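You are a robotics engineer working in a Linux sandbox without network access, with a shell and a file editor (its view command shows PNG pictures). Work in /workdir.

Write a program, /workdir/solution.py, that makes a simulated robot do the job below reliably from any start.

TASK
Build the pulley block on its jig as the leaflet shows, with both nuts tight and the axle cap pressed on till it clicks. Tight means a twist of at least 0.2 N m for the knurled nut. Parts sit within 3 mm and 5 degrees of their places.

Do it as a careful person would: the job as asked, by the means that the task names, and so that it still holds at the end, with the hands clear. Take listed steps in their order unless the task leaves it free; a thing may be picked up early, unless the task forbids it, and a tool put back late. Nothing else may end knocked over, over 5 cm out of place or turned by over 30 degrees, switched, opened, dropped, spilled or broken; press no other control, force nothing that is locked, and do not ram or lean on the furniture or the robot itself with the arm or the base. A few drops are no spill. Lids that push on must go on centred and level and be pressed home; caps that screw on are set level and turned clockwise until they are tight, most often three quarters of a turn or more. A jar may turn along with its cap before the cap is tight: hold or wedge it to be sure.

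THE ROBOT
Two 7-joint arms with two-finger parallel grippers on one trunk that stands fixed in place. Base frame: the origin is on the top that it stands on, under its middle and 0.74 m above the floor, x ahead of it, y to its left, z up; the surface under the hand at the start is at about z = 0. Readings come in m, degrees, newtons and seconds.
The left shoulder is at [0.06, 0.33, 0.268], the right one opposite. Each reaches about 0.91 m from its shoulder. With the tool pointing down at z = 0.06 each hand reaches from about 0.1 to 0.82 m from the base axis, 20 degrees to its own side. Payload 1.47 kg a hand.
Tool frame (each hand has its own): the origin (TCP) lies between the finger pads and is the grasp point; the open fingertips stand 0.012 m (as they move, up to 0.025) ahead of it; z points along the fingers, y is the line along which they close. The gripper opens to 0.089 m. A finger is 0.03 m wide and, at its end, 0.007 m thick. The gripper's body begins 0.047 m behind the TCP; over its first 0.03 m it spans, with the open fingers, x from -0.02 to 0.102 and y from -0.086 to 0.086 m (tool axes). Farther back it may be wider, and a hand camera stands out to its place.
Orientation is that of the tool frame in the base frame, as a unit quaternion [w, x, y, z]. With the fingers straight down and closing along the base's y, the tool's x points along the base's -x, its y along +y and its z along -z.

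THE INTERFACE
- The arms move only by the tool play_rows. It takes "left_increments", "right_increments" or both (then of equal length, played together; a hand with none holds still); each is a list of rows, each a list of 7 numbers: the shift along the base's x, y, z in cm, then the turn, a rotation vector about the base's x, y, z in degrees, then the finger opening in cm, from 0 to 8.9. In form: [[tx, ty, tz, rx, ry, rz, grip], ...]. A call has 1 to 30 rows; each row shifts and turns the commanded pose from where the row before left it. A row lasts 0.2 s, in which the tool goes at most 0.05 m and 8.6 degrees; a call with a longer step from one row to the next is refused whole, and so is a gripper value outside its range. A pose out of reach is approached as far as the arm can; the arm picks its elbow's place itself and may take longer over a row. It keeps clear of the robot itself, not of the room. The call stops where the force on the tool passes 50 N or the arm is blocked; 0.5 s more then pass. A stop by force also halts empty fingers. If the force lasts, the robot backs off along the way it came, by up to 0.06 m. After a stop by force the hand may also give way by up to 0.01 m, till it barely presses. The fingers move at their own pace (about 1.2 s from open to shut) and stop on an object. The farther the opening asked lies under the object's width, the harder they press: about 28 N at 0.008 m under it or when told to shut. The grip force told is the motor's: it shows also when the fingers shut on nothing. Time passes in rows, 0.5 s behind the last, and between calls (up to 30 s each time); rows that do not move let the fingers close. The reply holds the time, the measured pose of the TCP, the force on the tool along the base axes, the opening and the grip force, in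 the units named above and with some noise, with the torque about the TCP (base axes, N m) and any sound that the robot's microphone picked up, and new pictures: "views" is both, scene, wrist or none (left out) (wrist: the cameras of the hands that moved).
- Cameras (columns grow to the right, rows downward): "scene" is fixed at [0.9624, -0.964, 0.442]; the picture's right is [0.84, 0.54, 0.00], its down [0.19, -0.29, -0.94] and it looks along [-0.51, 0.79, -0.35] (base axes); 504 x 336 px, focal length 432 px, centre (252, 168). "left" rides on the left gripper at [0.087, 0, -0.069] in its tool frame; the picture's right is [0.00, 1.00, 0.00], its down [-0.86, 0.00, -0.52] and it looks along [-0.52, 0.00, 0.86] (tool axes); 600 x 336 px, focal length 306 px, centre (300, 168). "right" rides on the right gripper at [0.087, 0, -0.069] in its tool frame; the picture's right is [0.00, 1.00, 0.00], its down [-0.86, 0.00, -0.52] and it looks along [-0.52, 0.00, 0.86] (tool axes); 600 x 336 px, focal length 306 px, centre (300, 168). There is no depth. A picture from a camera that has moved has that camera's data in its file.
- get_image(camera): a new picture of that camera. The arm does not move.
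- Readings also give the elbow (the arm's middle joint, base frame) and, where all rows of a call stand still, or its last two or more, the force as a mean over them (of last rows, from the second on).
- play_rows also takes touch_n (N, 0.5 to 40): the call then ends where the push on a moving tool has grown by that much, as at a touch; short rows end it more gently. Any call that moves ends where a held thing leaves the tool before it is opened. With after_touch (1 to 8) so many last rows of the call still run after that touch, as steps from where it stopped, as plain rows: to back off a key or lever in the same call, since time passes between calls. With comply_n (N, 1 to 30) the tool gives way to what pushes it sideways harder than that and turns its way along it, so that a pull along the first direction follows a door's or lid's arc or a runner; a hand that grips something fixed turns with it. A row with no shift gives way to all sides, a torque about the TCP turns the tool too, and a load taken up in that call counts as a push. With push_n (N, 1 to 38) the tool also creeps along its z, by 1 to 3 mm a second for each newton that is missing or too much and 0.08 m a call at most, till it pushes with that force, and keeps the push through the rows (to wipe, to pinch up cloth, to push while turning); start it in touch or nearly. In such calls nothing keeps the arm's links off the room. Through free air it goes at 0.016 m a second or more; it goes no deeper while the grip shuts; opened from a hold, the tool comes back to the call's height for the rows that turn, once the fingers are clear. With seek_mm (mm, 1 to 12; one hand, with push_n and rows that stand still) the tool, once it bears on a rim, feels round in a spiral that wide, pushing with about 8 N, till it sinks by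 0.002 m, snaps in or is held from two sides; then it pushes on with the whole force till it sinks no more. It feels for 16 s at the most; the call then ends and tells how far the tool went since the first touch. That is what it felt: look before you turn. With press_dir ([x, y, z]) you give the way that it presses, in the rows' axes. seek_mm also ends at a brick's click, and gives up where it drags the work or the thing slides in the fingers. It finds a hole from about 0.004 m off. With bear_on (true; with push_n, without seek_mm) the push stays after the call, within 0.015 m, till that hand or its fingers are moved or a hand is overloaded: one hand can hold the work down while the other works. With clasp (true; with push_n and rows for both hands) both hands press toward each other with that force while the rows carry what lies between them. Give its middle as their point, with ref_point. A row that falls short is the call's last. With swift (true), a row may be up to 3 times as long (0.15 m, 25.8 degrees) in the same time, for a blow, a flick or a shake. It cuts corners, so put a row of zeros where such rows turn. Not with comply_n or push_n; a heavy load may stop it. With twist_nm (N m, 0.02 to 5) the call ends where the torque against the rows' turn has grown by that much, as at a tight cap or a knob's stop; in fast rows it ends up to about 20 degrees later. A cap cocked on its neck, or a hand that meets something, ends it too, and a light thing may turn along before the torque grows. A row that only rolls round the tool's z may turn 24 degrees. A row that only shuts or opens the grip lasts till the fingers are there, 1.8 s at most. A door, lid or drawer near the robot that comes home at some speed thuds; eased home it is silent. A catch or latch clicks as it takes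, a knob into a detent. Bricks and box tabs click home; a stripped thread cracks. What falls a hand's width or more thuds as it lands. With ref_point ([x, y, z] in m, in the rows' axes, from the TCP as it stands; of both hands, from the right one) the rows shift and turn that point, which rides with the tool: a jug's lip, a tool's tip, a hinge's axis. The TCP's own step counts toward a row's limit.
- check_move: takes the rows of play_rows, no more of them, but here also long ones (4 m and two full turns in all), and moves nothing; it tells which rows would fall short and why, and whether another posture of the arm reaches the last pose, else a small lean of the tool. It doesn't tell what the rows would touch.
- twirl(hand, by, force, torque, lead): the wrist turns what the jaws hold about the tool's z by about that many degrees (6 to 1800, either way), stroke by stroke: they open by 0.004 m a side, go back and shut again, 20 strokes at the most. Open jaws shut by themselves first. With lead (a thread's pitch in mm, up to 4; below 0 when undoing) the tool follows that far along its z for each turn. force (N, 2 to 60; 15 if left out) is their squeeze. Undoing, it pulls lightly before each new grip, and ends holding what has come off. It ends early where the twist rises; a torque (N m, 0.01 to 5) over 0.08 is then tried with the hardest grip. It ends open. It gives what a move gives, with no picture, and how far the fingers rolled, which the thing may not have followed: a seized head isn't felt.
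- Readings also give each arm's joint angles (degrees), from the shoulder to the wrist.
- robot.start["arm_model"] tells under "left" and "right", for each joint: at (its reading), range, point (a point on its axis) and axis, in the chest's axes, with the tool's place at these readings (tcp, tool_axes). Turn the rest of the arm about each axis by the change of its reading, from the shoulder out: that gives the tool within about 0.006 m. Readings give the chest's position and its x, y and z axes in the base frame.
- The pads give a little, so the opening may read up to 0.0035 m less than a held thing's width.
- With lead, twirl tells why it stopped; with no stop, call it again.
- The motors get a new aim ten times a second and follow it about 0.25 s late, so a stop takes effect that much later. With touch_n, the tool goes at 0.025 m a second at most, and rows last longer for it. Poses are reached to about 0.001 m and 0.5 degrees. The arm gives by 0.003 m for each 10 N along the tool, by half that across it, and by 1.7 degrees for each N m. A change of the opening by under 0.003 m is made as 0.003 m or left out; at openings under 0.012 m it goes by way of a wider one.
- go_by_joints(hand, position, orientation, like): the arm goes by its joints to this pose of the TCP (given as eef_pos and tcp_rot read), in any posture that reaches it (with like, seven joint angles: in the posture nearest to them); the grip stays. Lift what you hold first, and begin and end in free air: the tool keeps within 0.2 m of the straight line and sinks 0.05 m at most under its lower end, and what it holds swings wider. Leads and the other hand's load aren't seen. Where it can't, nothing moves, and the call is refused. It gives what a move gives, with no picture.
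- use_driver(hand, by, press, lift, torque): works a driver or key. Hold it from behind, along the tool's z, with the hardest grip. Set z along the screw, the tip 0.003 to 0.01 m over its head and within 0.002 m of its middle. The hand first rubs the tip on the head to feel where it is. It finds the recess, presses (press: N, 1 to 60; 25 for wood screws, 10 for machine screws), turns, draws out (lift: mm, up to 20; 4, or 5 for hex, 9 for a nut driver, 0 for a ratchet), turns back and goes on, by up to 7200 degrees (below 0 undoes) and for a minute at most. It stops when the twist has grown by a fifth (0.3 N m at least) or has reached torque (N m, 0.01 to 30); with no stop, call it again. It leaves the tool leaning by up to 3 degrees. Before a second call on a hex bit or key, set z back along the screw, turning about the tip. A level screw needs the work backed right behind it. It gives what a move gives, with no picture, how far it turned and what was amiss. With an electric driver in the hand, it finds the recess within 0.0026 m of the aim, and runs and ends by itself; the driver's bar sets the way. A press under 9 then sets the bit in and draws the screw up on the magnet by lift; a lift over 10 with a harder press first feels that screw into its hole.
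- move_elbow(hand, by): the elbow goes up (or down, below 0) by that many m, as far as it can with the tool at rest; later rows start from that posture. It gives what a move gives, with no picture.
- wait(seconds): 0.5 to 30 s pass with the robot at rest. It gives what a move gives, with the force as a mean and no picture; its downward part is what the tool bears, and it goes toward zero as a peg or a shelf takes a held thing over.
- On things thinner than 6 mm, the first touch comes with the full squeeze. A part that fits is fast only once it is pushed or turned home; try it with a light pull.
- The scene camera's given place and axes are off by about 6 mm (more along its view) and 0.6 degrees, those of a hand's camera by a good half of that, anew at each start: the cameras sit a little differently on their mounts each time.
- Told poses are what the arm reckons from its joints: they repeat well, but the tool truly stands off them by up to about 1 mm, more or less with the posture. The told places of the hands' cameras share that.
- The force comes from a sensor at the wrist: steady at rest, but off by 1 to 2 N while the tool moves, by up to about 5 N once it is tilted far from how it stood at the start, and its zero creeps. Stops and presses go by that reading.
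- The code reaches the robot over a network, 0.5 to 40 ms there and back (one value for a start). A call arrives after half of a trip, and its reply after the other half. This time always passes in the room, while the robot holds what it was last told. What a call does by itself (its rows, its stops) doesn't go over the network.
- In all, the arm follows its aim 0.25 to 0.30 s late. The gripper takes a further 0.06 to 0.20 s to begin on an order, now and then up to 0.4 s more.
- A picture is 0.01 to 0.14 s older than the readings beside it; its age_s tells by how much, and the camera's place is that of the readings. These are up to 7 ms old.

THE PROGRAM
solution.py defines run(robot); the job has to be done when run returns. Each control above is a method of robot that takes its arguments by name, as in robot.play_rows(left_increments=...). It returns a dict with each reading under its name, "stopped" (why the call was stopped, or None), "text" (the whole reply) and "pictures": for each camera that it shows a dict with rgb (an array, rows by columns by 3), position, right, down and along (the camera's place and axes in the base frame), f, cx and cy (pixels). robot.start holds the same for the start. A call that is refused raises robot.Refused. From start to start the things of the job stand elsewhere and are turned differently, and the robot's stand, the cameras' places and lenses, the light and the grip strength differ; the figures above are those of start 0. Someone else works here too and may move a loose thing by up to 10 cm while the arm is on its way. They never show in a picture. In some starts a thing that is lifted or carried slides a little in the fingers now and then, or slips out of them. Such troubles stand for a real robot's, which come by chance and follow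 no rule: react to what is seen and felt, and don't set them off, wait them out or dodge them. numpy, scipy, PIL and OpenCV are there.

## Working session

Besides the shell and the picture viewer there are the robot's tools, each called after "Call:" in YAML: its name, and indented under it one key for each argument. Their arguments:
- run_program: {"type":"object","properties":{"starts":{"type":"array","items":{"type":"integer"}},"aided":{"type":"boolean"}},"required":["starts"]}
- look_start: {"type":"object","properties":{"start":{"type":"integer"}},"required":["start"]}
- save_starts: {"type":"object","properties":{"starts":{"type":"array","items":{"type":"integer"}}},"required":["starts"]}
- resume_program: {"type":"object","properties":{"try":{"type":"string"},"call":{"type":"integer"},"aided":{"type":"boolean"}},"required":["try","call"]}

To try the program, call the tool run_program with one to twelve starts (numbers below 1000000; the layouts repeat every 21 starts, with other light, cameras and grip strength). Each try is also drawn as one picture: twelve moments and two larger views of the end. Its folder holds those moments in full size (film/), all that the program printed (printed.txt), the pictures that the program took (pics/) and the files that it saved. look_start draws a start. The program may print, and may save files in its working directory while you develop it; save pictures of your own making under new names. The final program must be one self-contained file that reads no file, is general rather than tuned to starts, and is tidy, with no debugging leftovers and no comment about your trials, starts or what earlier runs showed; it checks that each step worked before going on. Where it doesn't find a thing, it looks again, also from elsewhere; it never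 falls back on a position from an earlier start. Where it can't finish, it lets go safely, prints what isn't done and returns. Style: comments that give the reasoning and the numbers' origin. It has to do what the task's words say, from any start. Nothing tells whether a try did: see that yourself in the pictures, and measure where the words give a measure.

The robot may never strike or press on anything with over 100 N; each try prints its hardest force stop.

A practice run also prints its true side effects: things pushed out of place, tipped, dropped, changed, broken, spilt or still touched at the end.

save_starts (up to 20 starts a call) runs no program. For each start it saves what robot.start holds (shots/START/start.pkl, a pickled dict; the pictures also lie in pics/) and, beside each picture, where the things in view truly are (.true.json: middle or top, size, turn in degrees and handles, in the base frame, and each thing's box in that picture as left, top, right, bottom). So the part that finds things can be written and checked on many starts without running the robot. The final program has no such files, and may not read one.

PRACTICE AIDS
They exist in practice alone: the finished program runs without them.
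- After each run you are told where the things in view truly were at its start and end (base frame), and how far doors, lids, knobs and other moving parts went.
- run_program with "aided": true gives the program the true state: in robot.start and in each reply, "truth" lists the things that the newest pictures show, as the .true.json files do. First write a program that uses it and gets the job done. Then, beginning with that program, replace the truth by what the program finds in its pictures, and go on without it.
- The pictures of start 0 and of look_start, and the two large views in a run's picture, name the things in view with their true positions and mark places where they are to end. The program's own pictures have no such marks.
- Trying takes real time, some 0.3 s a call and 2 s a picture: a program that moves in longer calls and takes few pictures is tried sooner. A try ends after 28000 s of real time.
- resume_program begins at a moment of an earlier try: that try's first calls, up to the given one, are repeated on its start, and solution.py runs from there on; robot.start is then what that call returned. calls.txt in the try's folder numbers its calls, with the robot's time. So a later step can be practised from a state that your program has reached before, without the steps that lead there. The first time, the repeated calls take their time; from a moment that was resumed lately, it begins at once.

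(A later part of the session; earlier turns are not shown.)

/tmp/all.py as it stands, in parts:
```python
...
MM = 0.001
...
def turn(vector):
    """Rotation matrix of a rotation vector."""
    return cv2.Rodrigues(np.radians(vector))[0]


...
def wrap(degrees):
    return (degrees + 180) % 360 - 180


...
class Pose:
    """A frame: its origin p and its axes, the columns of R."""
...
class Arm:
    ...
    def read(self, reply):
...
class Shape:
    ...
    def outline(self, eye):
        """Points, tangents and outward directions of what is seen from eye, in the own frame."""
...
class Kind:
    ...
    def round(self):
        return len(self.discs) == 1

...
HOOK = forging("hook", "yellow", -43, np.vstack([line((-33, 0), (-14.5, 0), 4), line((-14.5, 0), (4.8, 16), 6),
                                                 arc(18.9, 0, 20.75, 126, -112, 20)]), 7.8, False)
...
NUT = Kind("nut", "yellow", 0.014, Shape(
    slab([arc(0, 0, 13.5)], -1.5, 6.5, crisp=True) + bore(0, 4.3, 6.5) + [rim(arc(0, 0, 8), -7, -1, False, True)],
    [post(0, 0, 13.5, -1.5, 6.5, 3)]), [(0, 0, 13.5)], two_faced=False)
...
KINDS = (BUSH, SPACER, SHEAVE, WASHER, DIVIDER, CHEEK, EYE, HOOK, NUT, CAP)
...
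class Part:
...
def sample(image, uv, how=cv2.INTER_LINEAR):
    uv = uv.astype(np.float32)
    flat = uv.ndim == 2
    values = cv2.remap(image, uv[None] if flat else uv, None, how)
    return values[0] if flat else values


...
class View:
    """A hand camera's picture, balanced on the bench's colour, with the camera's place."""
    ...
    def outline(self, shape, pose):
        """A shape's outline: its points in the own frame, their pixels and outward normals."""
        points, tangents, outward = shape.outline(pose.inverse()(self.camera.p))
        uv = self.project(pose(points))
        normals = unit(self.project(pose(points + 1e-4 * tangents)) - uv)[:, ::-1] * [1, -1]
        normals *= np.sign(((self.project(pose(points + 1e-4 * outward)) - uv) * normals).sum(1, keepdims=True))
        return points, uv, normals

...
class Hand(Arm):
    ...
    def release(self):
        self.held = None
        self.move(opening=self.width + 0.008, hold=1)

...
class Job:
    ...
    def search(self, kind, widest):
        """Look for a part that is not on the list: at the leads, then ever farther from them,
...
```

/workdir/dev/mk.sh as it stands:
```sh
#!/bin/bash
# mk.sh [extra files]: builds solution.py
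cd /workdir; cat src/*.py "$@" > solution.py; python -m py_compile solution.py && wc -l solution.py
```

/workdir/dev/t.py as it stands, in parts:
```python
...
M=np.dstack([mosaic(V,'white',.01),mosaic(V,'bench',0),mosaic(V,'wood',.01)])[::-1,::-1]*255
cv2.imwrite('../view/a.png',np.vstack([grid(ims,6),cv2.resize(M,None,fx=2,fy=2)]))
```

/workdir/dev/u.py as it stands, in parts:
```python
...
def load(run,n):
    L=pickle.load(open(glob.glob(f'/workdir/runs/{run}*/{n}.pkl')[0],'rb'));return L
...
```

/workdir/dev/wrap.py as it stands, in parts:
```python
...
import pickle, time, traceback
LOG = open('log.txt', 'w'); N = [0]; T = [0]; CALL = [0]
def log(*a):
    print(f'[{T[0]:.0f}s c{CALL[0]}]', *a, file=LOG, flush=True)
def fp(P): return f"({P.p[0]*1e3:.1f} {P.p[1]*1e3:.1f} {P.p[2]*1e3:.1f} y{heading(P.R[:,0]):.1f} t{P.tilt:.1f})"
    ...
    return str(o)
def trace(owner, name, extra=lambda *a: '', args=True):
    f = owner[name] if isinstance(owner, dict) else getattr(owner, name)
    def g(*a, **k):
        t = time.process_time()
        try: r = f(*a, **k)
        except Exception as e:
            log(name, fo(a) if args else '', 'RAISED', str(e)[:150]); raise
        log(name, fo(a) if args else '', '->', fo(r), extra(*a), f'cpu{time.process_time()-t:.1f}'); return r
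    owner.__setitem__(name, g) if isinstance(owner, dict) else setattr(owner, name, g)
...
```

View /workdir/view/a.png

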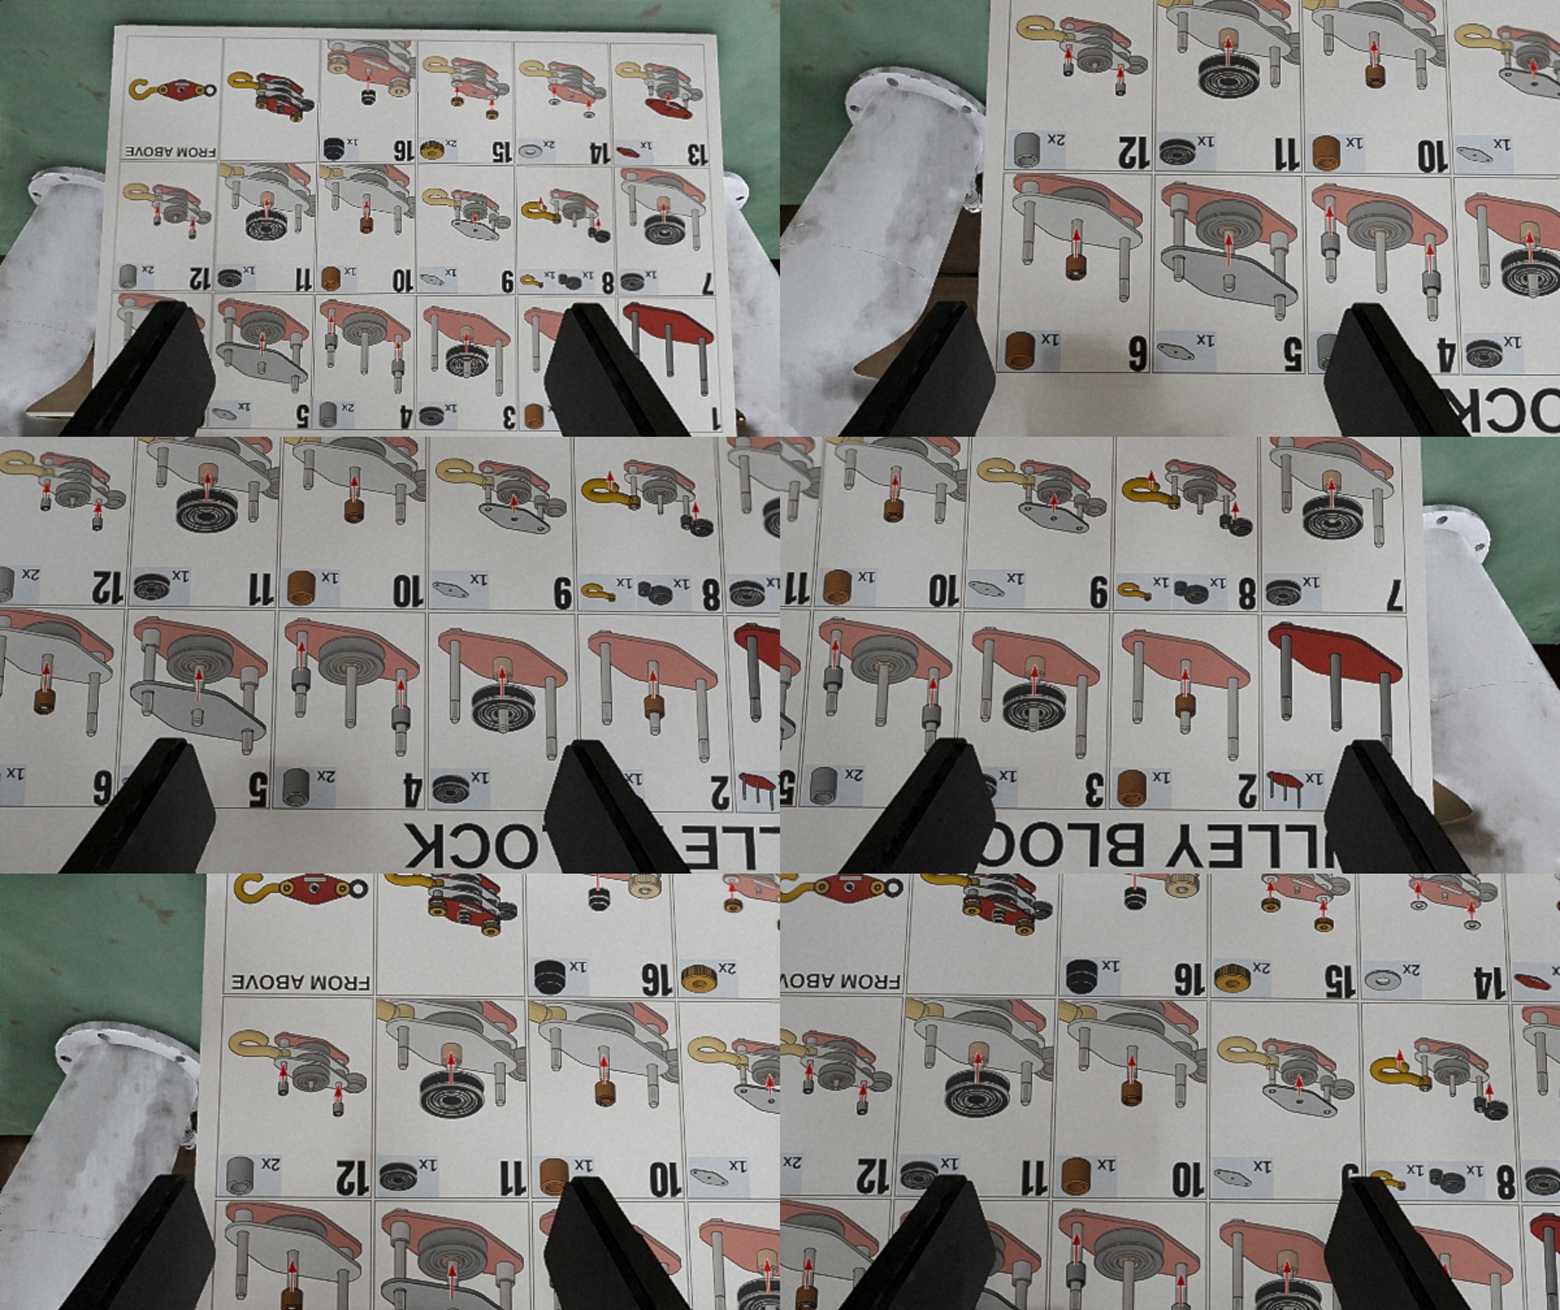

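```bash
cd /workdir; cat > dev/x_nonut.py <<'E'
Job.tighten = lambda self, step: self.hand.release()
_sits = Job.sits
Job.sits = lambda self, part, step: True if step.kind is NUT and part.pose.p[2] > 0.08 else _sits(self, part, step)
E
cp -r src /workdir/dev/src_016; dev/mk.sh dev/wrap.py dev/x_nonut.py
```

```text
1549 solution.py
```

Call:
run_program:
  starts: [21,1,7,11,14,19]
  aided: true

```text
start 21: the program ran to its end; ended at 788 s after 412 calls; force stops 0; side effects: none; picture: runs/017_start21/film.png
truly, at the start (base frame, m): bronze bush middle [0.501, 0.453, 0.008], turned 101.0 degrees; iron sheave middle [0.603, 0.053, 0.007], turned -113.0 degrees; steel spacer middle [0.354, 0.012, 0.008], turned -101.0 degrees; steel spacer middle [0.578, 0.339, 0.008], turned -153.0 degrees; divider plate middle [0.526, -0.336, 0.02], turned 85.0 degrees; bronze bush middle [0.308, 0.271, 0.008], turned 117.0 degrees; iron sheave middle [0.615, 0.245, 0.007], turned 108.0 degrees; load hook middle [0.553, -0.521, 0.008], turned -58.0 degrees; rope eye middle [0.357, -0.572, 0.008], turned 78.0 degrees; divider plate middle [0.445, -0.305, 0.02], turned 88.0 degrees; bronze bush middle [0.252, 0.363, 0.008], turned 159.0 degrees; iron sheave middle [0.354, 0.186, 0.007], turned -162.0 degrees; steel spacer middle [0.387, 0.399, 0.008], turned -156.0 degrees; steel spacer middle [0.434, 0.166, 0.008], turned -85.0 degrees; outer cheek middle [0.366, -0.336, 0.02], turned 88.0 degrees; flat washer middle [0.383, -0.185, 0.016], turned 90.0 degrees
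truly, at the end (base frame, m): bronze bush middle [0.48, -0.049, 0.055], turned -4.0 degrees; iron sheave middle [0.48, -0.05, 0.054], turned -172.0 degrees; steel spacer middle [0.354, 0.012, 0.008], turned -101.0 degrees; divider plate middle [0.48, -0.049, 0.046], turned 91.0 degrees; iron sheave middle [0.615, 0.245, 0.007], turned 108.0 degrees; load hook middle [0.478, 0.041, 0.055], turned 92.0 degrees; rope eye middle [0.481, -0.115, 0.055], turned 92.0 degrees; divider plate middle [0.445, -0.305, 0.02], turned 88.0 degrees; bronze bush middle [0.252, 0.363, 0.008], turned 159.0 degrees; iron sheave middle [0.48, -0.049, 0.035], turned 139.0 degrees; steel spacer middle [0.434, 0.166, 0.008], turned -85.0 degrees; outer cheek middle [0.366, -0.336, 0.02], turned 88.0 degrees; flat washer middle [0.382, -0.125, 0.016], turned 89.0 degrees; knurled nut middle [0.48, 0.245, 0.007], turned 111.0 degrees; knurled nut middle [0.479, 0.317, 0.007], turned -138.0 degrees; axle cap middle [0.626, 0.165, 0.008], turned -43.0 degrees
hook on the left stud at 47 mm: the hook has not gone down its pin
hook on the left stud at 47 mm: the hook is not where it was seen
hook on the left stud at 47 mm: the hook is not where it was seen
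hook on the left stud at 47 mm: the hook is not where it was seen
hook on the left stud at 47 mm: the hook is not where it was seen
hook on the left stud at 47 mm: the hook is not where it was seen
hook on the left stud at 47 mm: the hook is not where it was seen
hook on the left stud at 47 mm: the hook is not where it was seen
hook on the left stud at 47 mm: the hook is not where it was seen
hook on the left stud at 47 mm: the hook is not where it was seen
hook on the left stud at 47 mm: a finger has met something
Stopped: the hook on the left stud at 47 mm has not worked in 12 goes. Not done: hook on the left stud at 47 mm; divider on the axle at 63 mm; bush on the axle at 66 mm; sheave on the axle at 66 mm; spacer on the right stud at 66 mm; spacer on the left stud at 66 mm; outer cheek on the axle at 82 mm; washer on the right stud at 86 mm; washer on the left stud at 86 mm; nut on the right stud at 88 mm; nut on the left stud at 88 mm; cap on the axle at 86 mm.
t 787.9 calls 412 pics 94

start 1: the program ran to its end; ended at 1217 s after 633 calls; force stops 0; side effects: none; picture: runs/017_start1/film.png
truly, at the start (base frame, m): iron sheave middle [0.489, 0.29, 0.007], turned 96.0 degrees; steel spacer middle [0.6, 0.407, 0.008], turned -81.0 degrees; steel spacer middle [0.357, 0.394, 0.008], turned -17.0 degrees; divider plate middle [0.545, -0.207, 0.02], turned 86.0 degrees; bronze bush middle [0.361, 0.103, 0.008], turned -42.0 degrees; iron sheave middle [0.378, 0.193, 0.007], turned -106.0 degrees; load hook middle [0.499, -0.382, 0.008], turned 67.0 degrees; rope eye middle [0.592, -0.123, 0.008], turned 71.0 degrees; divider plate middle [0.445, -0.22, 0.02], turned 91.0 degrees; bronze bush middle [0.379, 0.431, 0.008], turned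 23.0 degrees; iron sheave middle [0.461, 0.423, 0.007], turned -44.0 degrees; steel spacer middle [0.636, 0.365, 0.008], turned -162.0 degrees; steel spacer middle [0.526, 0.392, 0.008], turned -102.0 degrees; outer cheek middle [0.356, -0.22, 0.02], turned 90.0 degrees; flat washer middle [0.393, -0.068, 0.006], turned 90.0 degrees; flat washer middle [0.383, -0.025, 0.016], turned 90.0 degrees
truly, at the end (base frame, m): iron sheave middle [0.479, 0.05, 0.035], turned 7.0 degrees; steel spacer middle [0.48, 0.002, 0.036], turned -111.0 degrees; divider plate middle [0.48, 0.05, 0.046], turned 90.0 degrees; iron sheave middle [0.48, 0.05, 0.054], turned -166.0 degrees; load hook middle [0.48, 0.141, 0.055], turned 90.0 degrees; rope eye middle [0.48, -0.015, 0.055], turned 89.0 degrees; divider plate middle [0.48, 0.05, 0.065], turned 90.0 degrees; iron sheave middle [0.48, 0.05, 0.073], turned -149.0 degrees; steel spacer middle [0.48, 0.002, 0.074], turned 114.0 degrees; outer cheek middle [0.48, 0.05, 0.084], turned 90.0 degrees; flat washer middle [0.31, -0.104, 0.001], turned 24.0 degrees; flat washer middle [0.48, 0.003, 0.087], turned 0.0 degrees; knurled nut middle [0.612, 0.141, 0.007], turned -56.0 degrees; knurled nut middle [0.552, 0.327, 0.007], turned -59.0 degrees; axle cap middle [0.57, 0.25, 0.008], turned 103.0 degrees
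washer on the left stud at 86 mm: no way was found to grip the washer
washer on the left stud at 86 mm: the jaws have not closed on the washer
washer on the left stud at 86 mm: stopped in row 6 (right hand): the held thing left the tool; the commanded pose is now the measured one
washer on the left stud at 86 mm: stopped in row 6 (left hand): the held thing left the tool; the commanded pose is now the measured one
washer on the left stud at 86 mm: the jaws have not closed on the washer
washer on the left stud at 86 mm: stopped in row 4 (left hand): the held thing left the tool; the commanded pose is now the measured one
washer on the left stud at 86 mm: stopped in row 4 (left hand): the held thing left the tool; the commanded pose is now the measured one
washer on the left stud at 86 mm: it found no way there; nothing moved
while getting clear: it found no way there; nothing moved
while getting clear: it found no way there; nothing moved
while getting clear: it found no way there; nothing moved
washer on the left stud at 86 mm: stopped (right hand): the held thing left the tool; the commanded pose is now the measured one
washer on the left stud at 86 mm: the jaws have not closed on the washer
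washer on the left stud at 86 mm: the washer is not where it was seen
washer on the left stud at 86 mm: a finger has met something
Stopped: the washer on the left stud at 86 mm has not worked in 12 goes. Not done: washer on the left stud at 86 mm; nut on the right stud at 88 mm; nut on the left stud at 88 mm; cap on the axle at 86 mm.
t 1216.8 calls 629 pics 126

start 7: the program ran to its end; ended at 947 s after 571 calls; force stops 0; side effects: none; picture: runs/017_start7/film.png
truly, at the start (base frame, m): bronze bush middle [0.59, 0.063, 0.008], turned -54.0 degrees; iron sheave middle [0.332, 0.271, 0.007], turned -29.0 degrees; steel spacer middle [0.442, 0.148, 0.008], turned 134.0 degrees; steel spacer middle [0.408, 0.119, 0.008], turned 125.0 degrees; divider plate middle [0.534, -0.32, 0.02], turned 88.0 degrees; bronze bush middle [0.351, 0.444, 0.008], turned 97.0 degrees; iron sheave middle [0.369, 0.049, 0.007], turned 0.0 degrees; load hook middle [0.392, -0.453, 0.008], turned 25.0 degrees; rope eye middle [0.227, -0.353, 0.008], turned -142.0 degrees; divider plate middle [0.445, -0.32, 0.02], turned 91.0 degrees; bronze bush middle [0.611, 0.324, 0.008], turned -110.0 degrees; iron sheave middle [0.44, 0.266, 0.007], turned -179.0 degrees; steel spacer middle [0.479, 0.18, 0.008], turned -137.0 degrees; outer cheek middle [0.356, -0.32, 0.02], turned 90.0 degrees; flat washer middle [0.378, -0.171, 0.011], turned 88.0 degrees; flat washer middle [0.383, -0.125, 0.016], turned 90.0 degrees
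truly, at the end (base frame, m): iron sheave middle [0.48, -0.051, 0.054], turned -104.0 degrees; divider plate middle [0.481, -0.05, 0.046], turned 89.0 degrees; iron sheave middle [0.48, -0.051, 0.035], turned -45.0 degrees; load hook middle [0.481, 0.041, 0.055], turned 89.0 degrees; rope eye middle [0.48, -0.116, 0.055], turned 90.0 degrees; divider plate middle [0.481, -0.051, 0.065], turned 90.0 degrees; bronze bush middle [0.481, -0.051, 0.074], turned 157.0 degrees; iron sheave middle [0.481, -0.051, 0.073], turned 106.0 degrees; steel spacer middle [0.48, -0.003, 0.074], turned 66.0 degrees; outer cheek middle [0.48, -0.051, 0.084], turned 90.0 degrees; flat washer middle [0.48, -0.003, 0.087], turned -113.0 degrees; flat washer middle [0.48, -0.098, 0.087], turned 0.0 degrees; knurled nut middle [0.48, -0.002, 0.102], turned 6.0 degrees; knurled nut middle [0.48, -0.098, 0.102], turned -38.0 degrees; axle cap middle [0.48, -0.05, 0.094], turned 30.0 degrees
spacer on the left stud at 66 mm: the spacer is not where it was seen
spacer on the left stud at 66 mm: a finger has met something
spacer on the left stud at 66 mm: the spacer is not where it was seen
The pulley block is built.
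t 946.8 calls 571 pics 100

start 11: the program ran to its end; ended at 938 s after 585 calls; force stops 0; side effects: none; picture: runs/017_start11/film.png
truly, at the start (base frame, m): bronze bush middle [0.262, 0.405, 0.008], turned -91.0 degrees; iron sheave middle [0.592, 0.238, 0.007], turned -152.0 degrees; steel spacer middle [0.381, 0.378, 0.008], turned -82.0 degrees; steel spacer middle [0.364, 0.104, 0.008], turned -125.0 degrees; divider plate middle [0.532, -0.252, 0.02], turned 88.0 degrees; bronze bush middle [0.322, 0.239, 0.008], turned 12.0 degrees; iron sheave middle [0.4, 0.194, 0.007], turned 20.0 degrees; load hook middle [0.53, -0.453, 0.008], turned -86.0 degrees; rope eye middle [0.447, -0.356, 0.008], turned 2.0 degrees; divider plate middle [0.454, -0.288, 0.02], turned 90.0 degrees; bronze bush middle [0.566, 0.024, 0.008], turned -107.0 degrees; iron sheave middle [0.508, 0.329, 0.007], turned 67.0 degrees; steel spacer middle [0.245, 0.253, 0.008], turned -107.0 degrees; steel spacer middle [0.636, 0.431, 0.008], turned 10.0 degrees; outer cheek middle [0.356, -0.27, 0.02], turned 90.0 degrees; flat washer middle [0.383, -0.135, 0.016], turned 90.0 degrees
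truly, at the end (base frame, m): iron sheave middle [0.48, 0.0, 0.054], turned 133.0 degrees; divider plate middle [0.481, 0.0, 0.065], turned 90.0 degrees; iron sheave middle [0.481, -0.001, 0.035], turned -55.0 degrees; load hook middle [0.481, 0.091, 0.055], turned 89.0 degrees; rope eye middle [0.481, -0.065, 0.055], turned 91.0 degrees; divider plate middle [0.481, 0.0, 0.046], turned 90.0 degrees; iron sheave middle [0.48, 0.0, 0.073], turned -23.0 degrees; steel spacer middle [0.48, 0.048, 0.074], turned -110.0 degrees; outer cheek middle [0.481, 0.0, 0.084], turned 90.0 degrees; flat washer middle [0.48, -0.048, 0.087], turned -180.0 degrees; knurled nut middle [0.48, -0.048, 0.102], turned 105.0 degrees; knurled nut middle [0.48, 0.048, 0.102], turned -55.0 degrees; axle cap middle [0.48, 0.0, 0.094], turned 79.0 degrees
rope eye on the right stud at 47 mm: stopped in row 4 (right hand): the held thing left the tool; the commanded pose is now the measured one
hook on the left stud at 47 mm: the hook has not gone down its pin
The pulley block is built.
t 938.2 calls 585 pics 93

start 14: the program ran to its end; ended at 920 s after 552 calls; force stops 0; side effects: none; picture: runs/017_start14/film.png
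truly, at the start (base frame, m): bronze bush middle [0.534, 0.415, 0.008], turned -126.0 degrees; iron sheave middle [0.358, 0.226, 0.007], turned 42.0 degrees; steel spacer middle [0.379, 0.135, 0.008], turned 165.0 degrees; steel spacer middle [0.395, 0.483, 0.008], turned 110.0 degrees; divider plate middle [0.534, -0.12, 0.02], turned 88.0 degrees; bronze bush middle [0.432, 0.56, 0.008], turned 61.0 degrees; iron sheave middle [0.383, 0.365, 0.007], turned -89.0 degrees; load hook middle [0.606, 0.045, 0.008], turned 0.0 degrees; rope eye middle [0.477, -0.229, 0.008], turned -30.0 degrees; divider plate middle [0.457, -0.106, 0.02], turned 89.0 degrees; bronze bush middle [0.359, 0.468, 0.008], turned -98.0 degrees; iron sheave middle [0.368, 0.583, 0.007], turned 26.0 degrees; steel spacer middle [0.262, 0.4, 0.008], turned 66.0 degrees; steel spacer middle [0.555, 0.351, 0.008], turned -38.0 degrees; outer cheek middle [0.356, -0.12, 0.02], turned 90.0 degrees; flat washer middle [0.383, 0.015, 0.016], turned 90.0 degrees
truly, at the end (base frame, m): iron sheave middle [0.481, 0.15, 0.054], turned -33.0 degrees; divider plate middle [0.481, 0.15, 0.046], turned 90.0 degrees; iron sheave middle [0.481, 0.15, 0.035], turned 175.0 degrees; load hook middle [0.482, 0.241, 0.055], turned 89.0 degrees; rope eye middle [0.481, 0.085, 0.055], turned 90.0 degrees; divider plate middle [0.481, 0.15, 0.065], turned 90.0 degrees; iron sheave middle [0.48, 0.15, 0.073], turned -132.0 degrees; outer cheek middle [0.48, 0.15, 0.084], turned 90.0 degrees; flat washer middle [0.48, 0.102, 0.087], turned 3.0 degrees; flat washer middle [0.48, 0.198, 0.087], turned -169.0 degrees; knurled nut middle [0.48, 0.198, 0.102], turned -137.0 degrees; knurled nut middle [0.481, 0.102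, 0.102], turned 176.0 degrees; axle cap middle [0.48, 0.15, 0.094], turned 113.0 degrees; studded block cheek middle [0.48, 0.15, 0.061], turned 90.0 degrees
sheave on the axle at 28 mm: the jaws have not closed on the sheave
sheave on the axle at 66 mm: stopped (left hand): the held thing left the tool; the commanded pose is now the measured one
The pulley block is built.
t 919.7 calls 552 pics 94

start 19: the program ran to its end; ended at 327 s after 180 calls; force stops 0; side effects: none; picture: runs/017_start19/film.png
truly, at the start (base frame, m): bronze bush middle [0.574, 0.327, 0.008], turned 1.0 degrees; iron sheave middle [0.607, -0.03, 0.007], turned -71.0 degrees; steel spacer middle [0.401, 0.298, 0.008], turned 26.0 degrees; divider plate middle [0.541, -0.237, 0.02], turned 86.0 degrees; bronze bush middle [0.565, 0.142, 0.008], turned 85.0 degrees; iron sheave middle [0.481, 0.353, 0.007], turned 52.0 degrees; load hook middle [0.465, -0.388, 0.008], turned -80.0 degrees; rope eye middle [0.224, -0.297, 0.008], turned 0.0 degrees; divider plate middle [0.455, -0.205, 0.02], turned 92.0 degrees; bronze bush middle [0.385, 0.536, 0.008], turned -77.0 degrees; iron sheave middle [0.519, 0.479, 0.007], turned 33.0 degrees; steel spacer middle [0.632, 0.085, 0.008], turned 54.0 degrees; steel spacer middle [0.323, 0.097, 0.008], turned 175.0 degrees; outer cheek middle [0.356, -0.22, 0.02], turned 90.0 degrees; flat washer middle [0.383, -0.085, 0.016], turned 90.0 degrees; flat washer middle [0.389, -0.044, 0.006], turned 86.0 degrees
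truly, at the end (base frame, m): bronze bush middle [0.574, 0.327, 0.008], turned 1.0 degrees; iron sheave middle [0.607, -0.03, 0.007], turned -71.0 degrees; steel spacer middle [0.233, 0.223, 0.008], turned 51.0 degrees; divider plate middle [0.551, -0.1, 0.014], turned 92.0 degrees; bronze bush middle [0.48, 0.05, 0.036], turned 11.0 degrees; iron sheave middle [0.48, 0.049, 0.035], turned -38.0 degrees; load hook middle [0.465, -0.388, 0.008], turned -80.0 degrees; rope eye middle [0.224, -0.297, 0.008], turned 0.0 degrees; divider plate middle [0.455, -0.205, 0.02], turned 92.0 degrees; iron sheave middle [0.519, 0.479, 0.007], turned 33.0 degrees; steel spacer middle [0.632, 0.085, 0.008], turned 54.0 degrees; steel spacer middle [0.48, 0.098, 0.036], turned 130.0 degrees; outer cheek middle [0.356, -0.22, 0.02], turned 90.0 degrees; flat washer middle [0.383, -0.085, 0.016], turned 90.0 degrees; flat washer middle [0.389, -0.044, 0.006], turned 86.0 degrees; knurled nut middle [0.613, 0.235, 0.007], turned -106.0 degrees
divider on the axle at 44 mm: stopped (right hand): the held thing left the tool; the commanded pose is now the measured one
divider on the axle at 44 mm: the divider lies where the fingers do not get at it
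divider on the axle at 44 mm: the divider lies where the fingers do not get at it
divider on the axle at 44 mm: the divider lies where the fingers do not get at it
divider on the axle at 44 mm: the divider lies where the fingers do not get at it
divider on the axle at 44 mm: the divider lies where the fingers do not get at it
divider on the axle at 44 mm: the divider lies where the fingers do not get at it
divider on the axle at 44 mm: the divider lies where the fingers do not get at it
divider on the axle at 44 mm: the divider lies where the fingers do not get at it
divider on the axle at 44 mm: the divider lies where the fingers do not get at it
divider on the axle at 44 mm: the divider lies where the fingers do not get at it
divider on the axle at 44 mm: the divider lies where the fingers do not get at it
Stopped: the divider on the axle at 44 mm has not worked in 12 goes. Not done: divider on the axle at 44 mm; bush on the axle at 47 mm; sheave on the axle at 47 mm; rope eye on the right stud at 47 mm; hook on the left stud at 47 mm; divider on the axle at 63 mm; bush on the axle at 66 mm; sheave on the axle at 66 mm; spacer on the right stud at 66 mm; spacer on the left stud at 66 mm; outer cheek on the axle at 82 mm; washer on the right stud at 86 mm; washer on the left stud at 86 mm; nut on the right stud at 88 mm; nut on the left stud at 88 mm; cap on the axle at 86 mm.
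t 326.6 calls 180 pics 52
```

```bash
cd /workdir; for s in 21 1 7 11 14 19; do ls -l --time-style=+%T runs/017_start$s/*.pkl | sed -n '1p;$p' | awk '{printf $6" "}'; echo $s; done; cat > dev/lg.sh <<'E'
#!/bin/bash
# lg.sh run step [nlines] [drop-regex]
sed -n "/====== $2 /,/====== $(($2+1)) /p" /workdir/runs/$1/log.txt | grep -v "${4:-zzzz}" | sed -E 's/ +cpu[0-9.]+//; s/; the commanded pose.*one//; s/ -> None//; s/\[ [a-z ]+ on the [a-z ]+ at [0-9]+ mm\]//; s/\[ \[ \] //' | awk '/ pic /{printf "p"$4" "; next} {print}' | cut -c1-190 | head -${3:-60}
E
chmod +x dev/lg.sh; dev/lg.sh 017_start21 8 45
```

```text
04:07:02 04:23:31 21
04:07:19 04:31:05 1
04:07:17 04:27:20 7
04:07:01 04:26:58 11
04:07:01 04:25:17 14
04:07:01 04:12:58 19
[366s c207] ====== 8 hook on the left stud at 47 mm
[366s c207] choose  -> hook(553.4 -522.0 8.0 y-58.3 t0.0)s0.85
[366s c207] plan_grasp  -> Gright(562.6 -515.6 27.0 y-21.3 t180.0)o22 c0
p41 p42 [374s c212] study hook [ 0.553 -0.522  0.008] 0.0250] -> [hook(553.4 -522.0 8.0 y-58.3 t0.0)s0.80]
[374s c212] plan_grasp  -> Gright(562.6 -515.6 27.0 y-21.3 t180.0)o22 c0
[379s c215] lower  -> -0.0001 (563.0 -515.6 32.9 y-21.1 t179.8) w22.0 F[ 0.2 -0.3  0.5] None
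[382s c217] take  (563.0 -515.9 27.2 y-21.1 t179.8) w17.2 F[-0.1 -0.7  0.6] hook(-6.7 9.3 19.2 y37.2 t179.8)s0.00
p43 [389s c222] inspect  (468.6 39.9 160.1 y127.0 t179.5) w17.2 F[ 0.2 -0.3 -2. ] hook(-6.6 9.5 24.0 y37.4 t179.4)s0.45
[392s c224] lower  -> -0.0007 (468.6 39.4 130.3 y127.5 t179.4) w17.2 F[ 0.6 -0.1 -1.7] hook(-6.6 9.5 24.0 y37.4 t179.4)s0.45
[395s c226] lower  -> 0.0499 (468.2 39.9 126.9 y127.5 t179.4) w17.2 F[ 0.2 -0.2 -1.9] hook(-6.6 9.5 24.0 y37.4 t179.4)s0.45
[399s c227]    play_rows stopped in row 2 (right hand): it sank and bears again, or is held from two sides  [[0.4677, 0.0396, 0.1143]]
[399s c227] press [ 3 1] (467.7 39.6 114.3 y126.6 t179.9) w17.2 F[ 0.9  0.6 -1.6] hook(-6.6 9.5 24.0 y37.4 t179.4)s0.45
[400s c228] lower  -> 0.0372 (467.7 39.5 114.2 y126.6 t180.0) w17.2 F[ 0.3 -0.1 -1.4] hook(-6.6 9.5 24.0 y37.4 t179.4)s0.45
[417s c229] press [ 5 1] (467.8 39.6 112.7 y125.7 t179.6) w17.2 F[-1.9  0.4  1.2] hook(-6.6 9.5 24.0 y37.4 t179.4)s0.45
[418s c230] lower  -> 0.0359 (467.7 39.5 112.9 y125.8 t179.7) w17.2 F[-0.8  0.3 -0.8] hook(-6.6 9.5 24.0 y37.4 t179.4)s0.45
[435s c231] press [ 8 1] (468.0 39.1 111.0 y126.5 t179.6) w17.2 F[-0.5  1.9  3.3] hook(-6.6 9.5 24.0 y37.4 t179.4)s0.45
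[436s c232] lower  -> 0.0345 (467.6 38.9 111.5 y127.4 t179.7) w17.2 F[ 0.2  2.5 -1.4] hook(-6.6 9.5 24.0 y37.4 t179.4)s0.45
[436s c232] thread [ (468.6 39.7 79.0 y127.4 t179.4) 0.0570] -> 0.0325 (467.6 38.9 111.5 y127.4 t179.7) w17.2 F[ 0.2  2.5 -1.4] hook(-6.6 9.5 24.0 y37.4 t179.4)s0.45
[436s c232] attempt  RAISED the hook has not gone down its pin
[438s c234] plan_rest [ right hook(-6.6 9.5 24.0 y37.4 t179.4)s0.45 0.0172 (467.1 36.6 171.2 y127.5 t179.6)] -> (488.6 -472.5 32.1 y-15.0 t179.4)
[452s c242] set_down []
[452s c242] recover []
[452s c242] choose  -> hook(480.8 -480.2 7.1 y-52.5 t0.1)s0.40
[452s c242] plan_grasp  -> Gright(489.3 -472.9 26.1 y-15.5 t180.0)o22 c0
p44 p45 [460s c247] study hook [ 0.481 -0.48   0.007] 0.0250] -> [hook(482.1 -480.2 8.0 y-49.7 t0.0)s0.79]
[460s c247] plan_grasp  -> Gright(490.3 -472.5 27.0 y-12.7 t180.0)o22 c0
[464s c250] lower  -> 0.0006 (490.5 -472.8 33.6 y-12.9 t179.8) w22.4 F[0.1 0.1 0.2] None
[467s c252] take  (490.4 -473.0 27.7 y-12.9 t179.7) w17.2 F[ 0.  -0.3  0.2] hook(-6.5 9.3 19.7 y36.8 t179.7)s0.00
p46 [474s c257] inspect  (468.3 39.7 160.4 y126.6 t179.5) w17.2 F[ 0.4 -0.2 -2.3] hook(-6.5 9.8 20.2 y34.2 t179.5)s0.60
[479s c260] lower  -> 0.0025 (467.9 39.9 129.7 y124.2 t179.4) w17.2 F[ 0.1 -0.1 -1.9] hook(-6.5 9.8 20.2 y34.2 t179.5)s0.60
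[496s c261]    play_rows stopped in row 2 (right hand): it sank and bears again, or is held from two sides  [[0.4695, 0.0412, 0.0746]]
[496s c261] press [ 3 1] (469.5 41.2 74.6 y124.1 t179.6) w17.2 F[ 0.   0.7 -1.2] hook(-6.5 9.8 20.2 y34.2 t179.5)s0.60
[497s c262] lower  -> 0.0014 (469.3 41.1 74.6 y124.1 t179.6) w17.2 F[ 0.2  0.5 -1.8] hook(-6.5 9.8 20.2 y34.2 t179.5)s0.60
[497s c262] thread [ (468.3 40.1 75.2 y124.2 t179.5) 0.0570] -> -0.0006 (469.3 41.1 74.6 y124.1 t179.6) w17.2 F[ 0.2  0.5 -1.8] hook(-6.5 9.8 20.2 y34.2 t179.5)s0.60
p47 [503s c265] seen_on_pin  -> hook(482.2 40.4 52.9 y87.1 t0.0)s0.24
[503s c265] attempt  -> False
p48 p49 [508s c269] study hook [0.48 0.04 0.  ] 0.2000] -> [hook(481.6 42.1 55.0 y89.3 t0.0)s0.70]
[508s c269] search [ hook inf] -> hook(481.6 42.1 55.0 y89.3 t0.0)s0.70
[508s c269] choose  -> hook(481.6 42.1 55.0 y89.3 t0.0)s0.70
[508s c269] plan_grasp  -> Gleft(470.4 41.7 74.0 y-53.7 t180.0)o22 c1
p50 p51 [525s c275] study hook [0.482 0.042 0.055] 0.0250] -> []
[525s c275] attempt  RAISED the hook is not where it was seen
[528s c277] recover []
p52 p53 [533s c281] study hook [0.482 0.042 0.   ] 0.2000] -> [hook(481.6 42.3 55.0 y89.2 t0.0)s0.63]
[533s c281] search [ hook inf] -> hook(481.6 42.3 55.0 y89.2 t0.0)s0.63
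```

```bash
cd /workdir/dev; cat >> v.py <<'E'
import all as A, re
exec(open('/workdir/dev/wrap.py').read().split("def trace")[0].replace("open('log.txt', 'w')","None"))
def dec(o):
    if isinstance(o,tuple) and o[0]=='K': return [k for k in KINDS if k.name==o[1]][0]
    if isinstance(o,tuple) and o[0]=='O':
        x=object.__new__(getattr(A,o[1]));x.__dict__.update(dec(o[2]));return x
    if isinstance(o,dict): return {k:dec(v) for k,v in o.items()}
    if isinstance(o,list): return [dec(v) for v in o]
    return o
_ST={}
def state(run,n=0): return dec(pickle.load(open(f'/workdir/runs/{run}/state{n:02d}.st','rb')))
def pic(run,n):
    L=pickle.load(open(f'/workdir/runs/{run}/{n:03d}.pkl','rb'));s=list(L['pictures'])[0]
    L['pictures'][s]['rgb']=cv2.imdecode(L['pictures'][s]['rgb'],1)
    if run not in _ST: _ST[run]=dec(pickle.load(open(sorted(glob.glob(f'/workdir/runs/{run}/state*.st'))[0],'rb')))['hands']
    v=View(L,s,_ST[run][s][0]);v.truth=L.get('truth',[]);v.side=s;v.name=f'{run[-7:]}/{n}';v.reply=L;v.jig=_ST[run][s][1];return v
def logged(run,pat):
    "yields (last pic no, line)"
    n=-1
    for l in open(f'/workdir/runs/{run}/log.txt'):
        m=re.search(r'\] pic (\d+)',l)
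        if m: n=int(m[1])
        elif re.search(pat,l): yield n,l
def full(v,items=(),s=1):
    I=cv2.resize(v.rgb[:,:,::-1].clip(0,255).astype(np.uint8),None,fx=s,fy=s,interpolation=cv2.INTER_CUBIC)
    for p in items:
        _,uv,n=v.outline(p.kind.shape,p.pose)
        for q,k in zip(uv,sample(v.clear,uv)): cv2.circle(I,tuple(((q+.5)*s-.5).round().astype(int).tolist()),1,(255,0,0) if k>.5 else (0,0,255),-1)
    cv2.putText(I,v.name,(2,14),0,.5,(0,255,255),1);return I
def runs(pat): return [p.split('/')[-2] for p in sorted(glob.glob(f'/workdir/runs/{pat}/log.txt'))]
E
cat u.py; cat > d1.py <<'E'
from v import *
out=[]
for run in runs('01[67]*'):
    for n,l in logged(run,r'inspect.*(hook)'):
        v=pic(run,n);T=[t for t in v.truth if 'hook' in t['name']]
        m=re.search(r'hook\((\S+) (\S+) (\S+) y(\S+) ',l);x,y,z,yw=map(float,m.groups())
        P=v.tool@Pose(np.array([x,y,z])*MM,turn(Z*yw)@np.diag([1.,-1,-1]))
        print(run,n,fp(P),l[l.index('hook('):].split('  ')[0],[(t.get('middle'),t.get('turned')) for t in T] if out else T)
        out.append(full(v,[Part(HOOK,P)]))
cv2.imwrite('../view/a.png',np.vstack([np.hstack(out[i:i+2]) for i in (0,2,4)]))
E
python d1.py
```

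```text
import pickle,numpy as np,cv2,glob
np.set_printoptions(precision=4,suppress=True,linewidth=160)
def load(run,n):
    L=pickle.load(open(glob.glob(f'/workdir/runs/{run}*/{n}.pkl')[0],'rb'));return L
def pic(run,n): return list(load(run,n)['pictures'].values())[0]
def im(run,n): return pic(run,n)['rgb'][:,:,::-1].copy()
def grid(ims,cols):
    ims=list(ims)
    while len(ims)%cols: ims.append(np.zeros_like(ims[0]))
    return np.vstack([np.hstack(ims[i:i+cols]) for i in range(0,len(ims),cols)])
def crop(i,u,v,w,h,s):
    c=cv2.getRectSubPix(i,(w,h),(int(u)-0.5*(w%2==0),int(v)-0.5*(h%2==0)));return cv2.resize(c,None,fx=s,fy=s,interpolation=cv2.INTER_CUBIC)
def bp(p,u,v,z=0):
    r=p['along']+p['right']*(u-p['cx'])/p['f']+p['down']*(v-p['cy'])/p['f']
    return p['position']+r*(z-p['position'][2])/r[2]
def files(run,k=''): return [f for f in sorted(glob.glob(f'/workdir/runs/{run}*/*.pkl')) if k in f.split('/')[-1]]
def rgbof(f): return list(pickle.load(open(f,'rb'))['pictures'].values())[0]['rgb'][:,:,::-1].copy()
016_start0 45 (480.6 41.0 139.3 y92.2 t0.1) hook(-6.4 10.0 20.4 y34.8 t179.7)s0.54 [{'name': 'load hook', 'centre': [0.48, 0.041, 0.14], 'size': [0.104, 0.066, 0.022], 'yaw': 93.0, 'tilt': 0, 'foot_top_z': [0.129, 0.152]}]
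016_start2 43 (480.0 140.5 141.2 y92.4 t0.2) hook(-6.1 9.8 19.2 y34.9 t179.2)s0.48 [(None, None)]
017_start1 43 (480.4 142.1 139.0 y91.0 t0.1) hook(6.3 -10.3 21.0 y-143.8 t179.4)s0.36 [(None, None)]
017_start11 47 (481.3 91.3 140.5 y93.2 t0.1) hook(-5.6 9.6 19.9 y34.0 t179.6)s0.47 [(None, None)]
017_start11 50 (480.6 90.5 140.9 y92.5 t0.2) hook(-6.1 9.7 19.4 y34.6 t179.8)s0.47 [(None, None)]
017_start14 47 (480.9 240.7 140.2 y92.9 t0.3) hook(-6.4 9.7 19.7 y33.9 t179.9)s0.49 [(None, None)]
017_start21 43 (480.3 40.3 136.2 y89.6 t0.4) hook(-6.6 9.5 24.0 y37.4 t179.4)s0.45 [(None, None)]
017_start21 46 (480.2 40.4 140.3 y92.5 t0.4) hook(-6.5 9.8 20.2 y34.2 t179.5)s0.60 [(None, None)]
017_start7 47 (479.7 40.5 140.0 y92.5 t0.6) hook(-6.3 9.8 20.4 y34.8 t179.4)s0.52 [(None, None)]
```

```bash
cd /workdir/dev; cat >> v.py <<'E'
def tr(v,word): return ' '.join(f"T({t['centre'][0]*1e3:.0f} {t['centre'][1]*1e3:.0f} {t['centre'][2]*1e3:.0f} y{t['yaw']:.0f} t{t['tilt']} z{t['foot_top_z'][0]*1e3:.0f}-{t['foot_top_z'][1]*1e3:.0f})" for t in v.truth if word in t['name'])
E
sed -i "s/\[(t.get('middle'),t.get('turned')) for t in T\] if out else T/tr(v,'hook')/; s/for i in (0,2,4)/for i in (2,6)/" d1.py; python d1.py; grep -h "thread.*hook" ../runs/01[67]*/log.txt | cut -c1-130
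```

```text
016_start0 45 (480.6 41.0 139.3 y92.2 t0.1) hook(-6.4 10.0 20.4 y34.8 t179.7)s0.54 T(480 41 140 y93 t0 z129-152)
016_start2 43 (480.0 140.5 141.2 y92.4 t0.2) hook(-6.1 9.8 19.2 y34.9 t179.2)s0.48 T(480 140 141 y93 t1 z130-153)
017_start1 43 (480.4 142.1 139.0 y91.0 t0.1) hook(6.3 -10.3 21.0 y-143.8 t179.4)s0.36 T(479 142 140 y93 t0 z129-151)
017_start11 47 (481.3 91.3 140.5 y93.2 t0.1) hook(-5.6 9.6 19.9 y34.0 t179.6)s0.47 T(481 91 141 y93 t3 z127-154)
017_start11 50 (480.6 90.5 140.9 y92.5 t0.2) hook(-6.1 9.7 19.4 y34.6 t179.8)s0.47 T(480 90 141 y93 t0 z130-152)
017_start14 47 (480.9 240.7 140.2 y92.9 t0.3) hook(-6.4 9.7 19.7 y33.9 t179.9)s0.49 T(480 240 141 y93 t0 z130-152)
017_start21 43 (480.3 40.3 136.2 y89.6 t0.4) hook(-6.6 9.5 24.0 y37.4 t179.4)s0.45 T(480 41 140 y93 t4 z125-155)
017_start21 46 (480.2 40.4 140.3 y92.5 t0.4) hook(-6.5 9.8 20.2 y34.2 t179.5)s0.60 T(480 41 141 y93 t0 z130-152)
017_start7 47 (479.7 40.5 140.0 y92.5 t0.6) hook(-6.3 9.8 20.4 y34.8 t179.4)s0.52 T(480 40 141 y93 t1 z130-153)
[427s c248] thread [ (468.2 40.3 75.5 y124.8 t179.7) 0.0570] -> -0.0012 (468.3 40.9 74.3 y124.7 t179.7) w17.3 F[ 0.2 -0.4 -0.5] ho
[395s c225] thread [ (468.2 139.8 74.3 y124.9 t179.2) 0.0570] -> -0.0003 (468.9 140.1 74.0 y124.6 t179.4) w17.0 F[ 0.1  0.  -2.4] 
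[397s c226] thread [ (467.2 140.3 76.0 y-53.7 t179.4) 0.0570] -> -0.0007 (467.8 140.7 75.3 y-53.9 t179.4) w17.2 F[-1.6 -0.2  1.3] 
[447s c251] thread [ (469.4 89.8 75.0 y124.0 t179.6) 0.0570] -> 0.0158 (472.9 90.8 90.8 y119.9 t179.4) w16.8 F[ 0.3 -0.1 -1.9] hoo
[494s c281] thread [ (469.0 90.2 74.4 y124.5 t179.8) 0.0570] -> -0.0005 (469.1 90.4 73.9 y124.5 t179.8) w17.2 F[ 0.7  0.1 -2.3] ho
[414s c241] thread [ (468.4 240.6 74.7 y124.0 t179.9) 0.0570] -> -0.0006 (468.7 240.5 74.1 y123.9 t180.0) w17.3 F[ 0.2 -0.1 -2.5] 
[436s c232] thread [ (468.6 39.7 79.0 y127.4 t179.4) 0.0570] -> 0.0325 (467.6 38.9 111.5 y127.4 t179.7) w17.2 F[ 0.2  2.5 -1.4] ho
[497s c262] thread [ (468.3 40.1 75.2 y124.2 t179.5) 0.0570] -> -0.0006 (469.3 41.1 74.6 y124.1 t179.6) w17.2 F[ 0.2  0.5 -1.8] ho
[442s c252] thread [ (467.7 40.1 75.4 y125.0 t179.4) 0.0570] -> -0.0011 (468.1 40.3 74.3 y125.1 t179.5) w17.2 F[-0.3 -0.2 -0.9] ho
```

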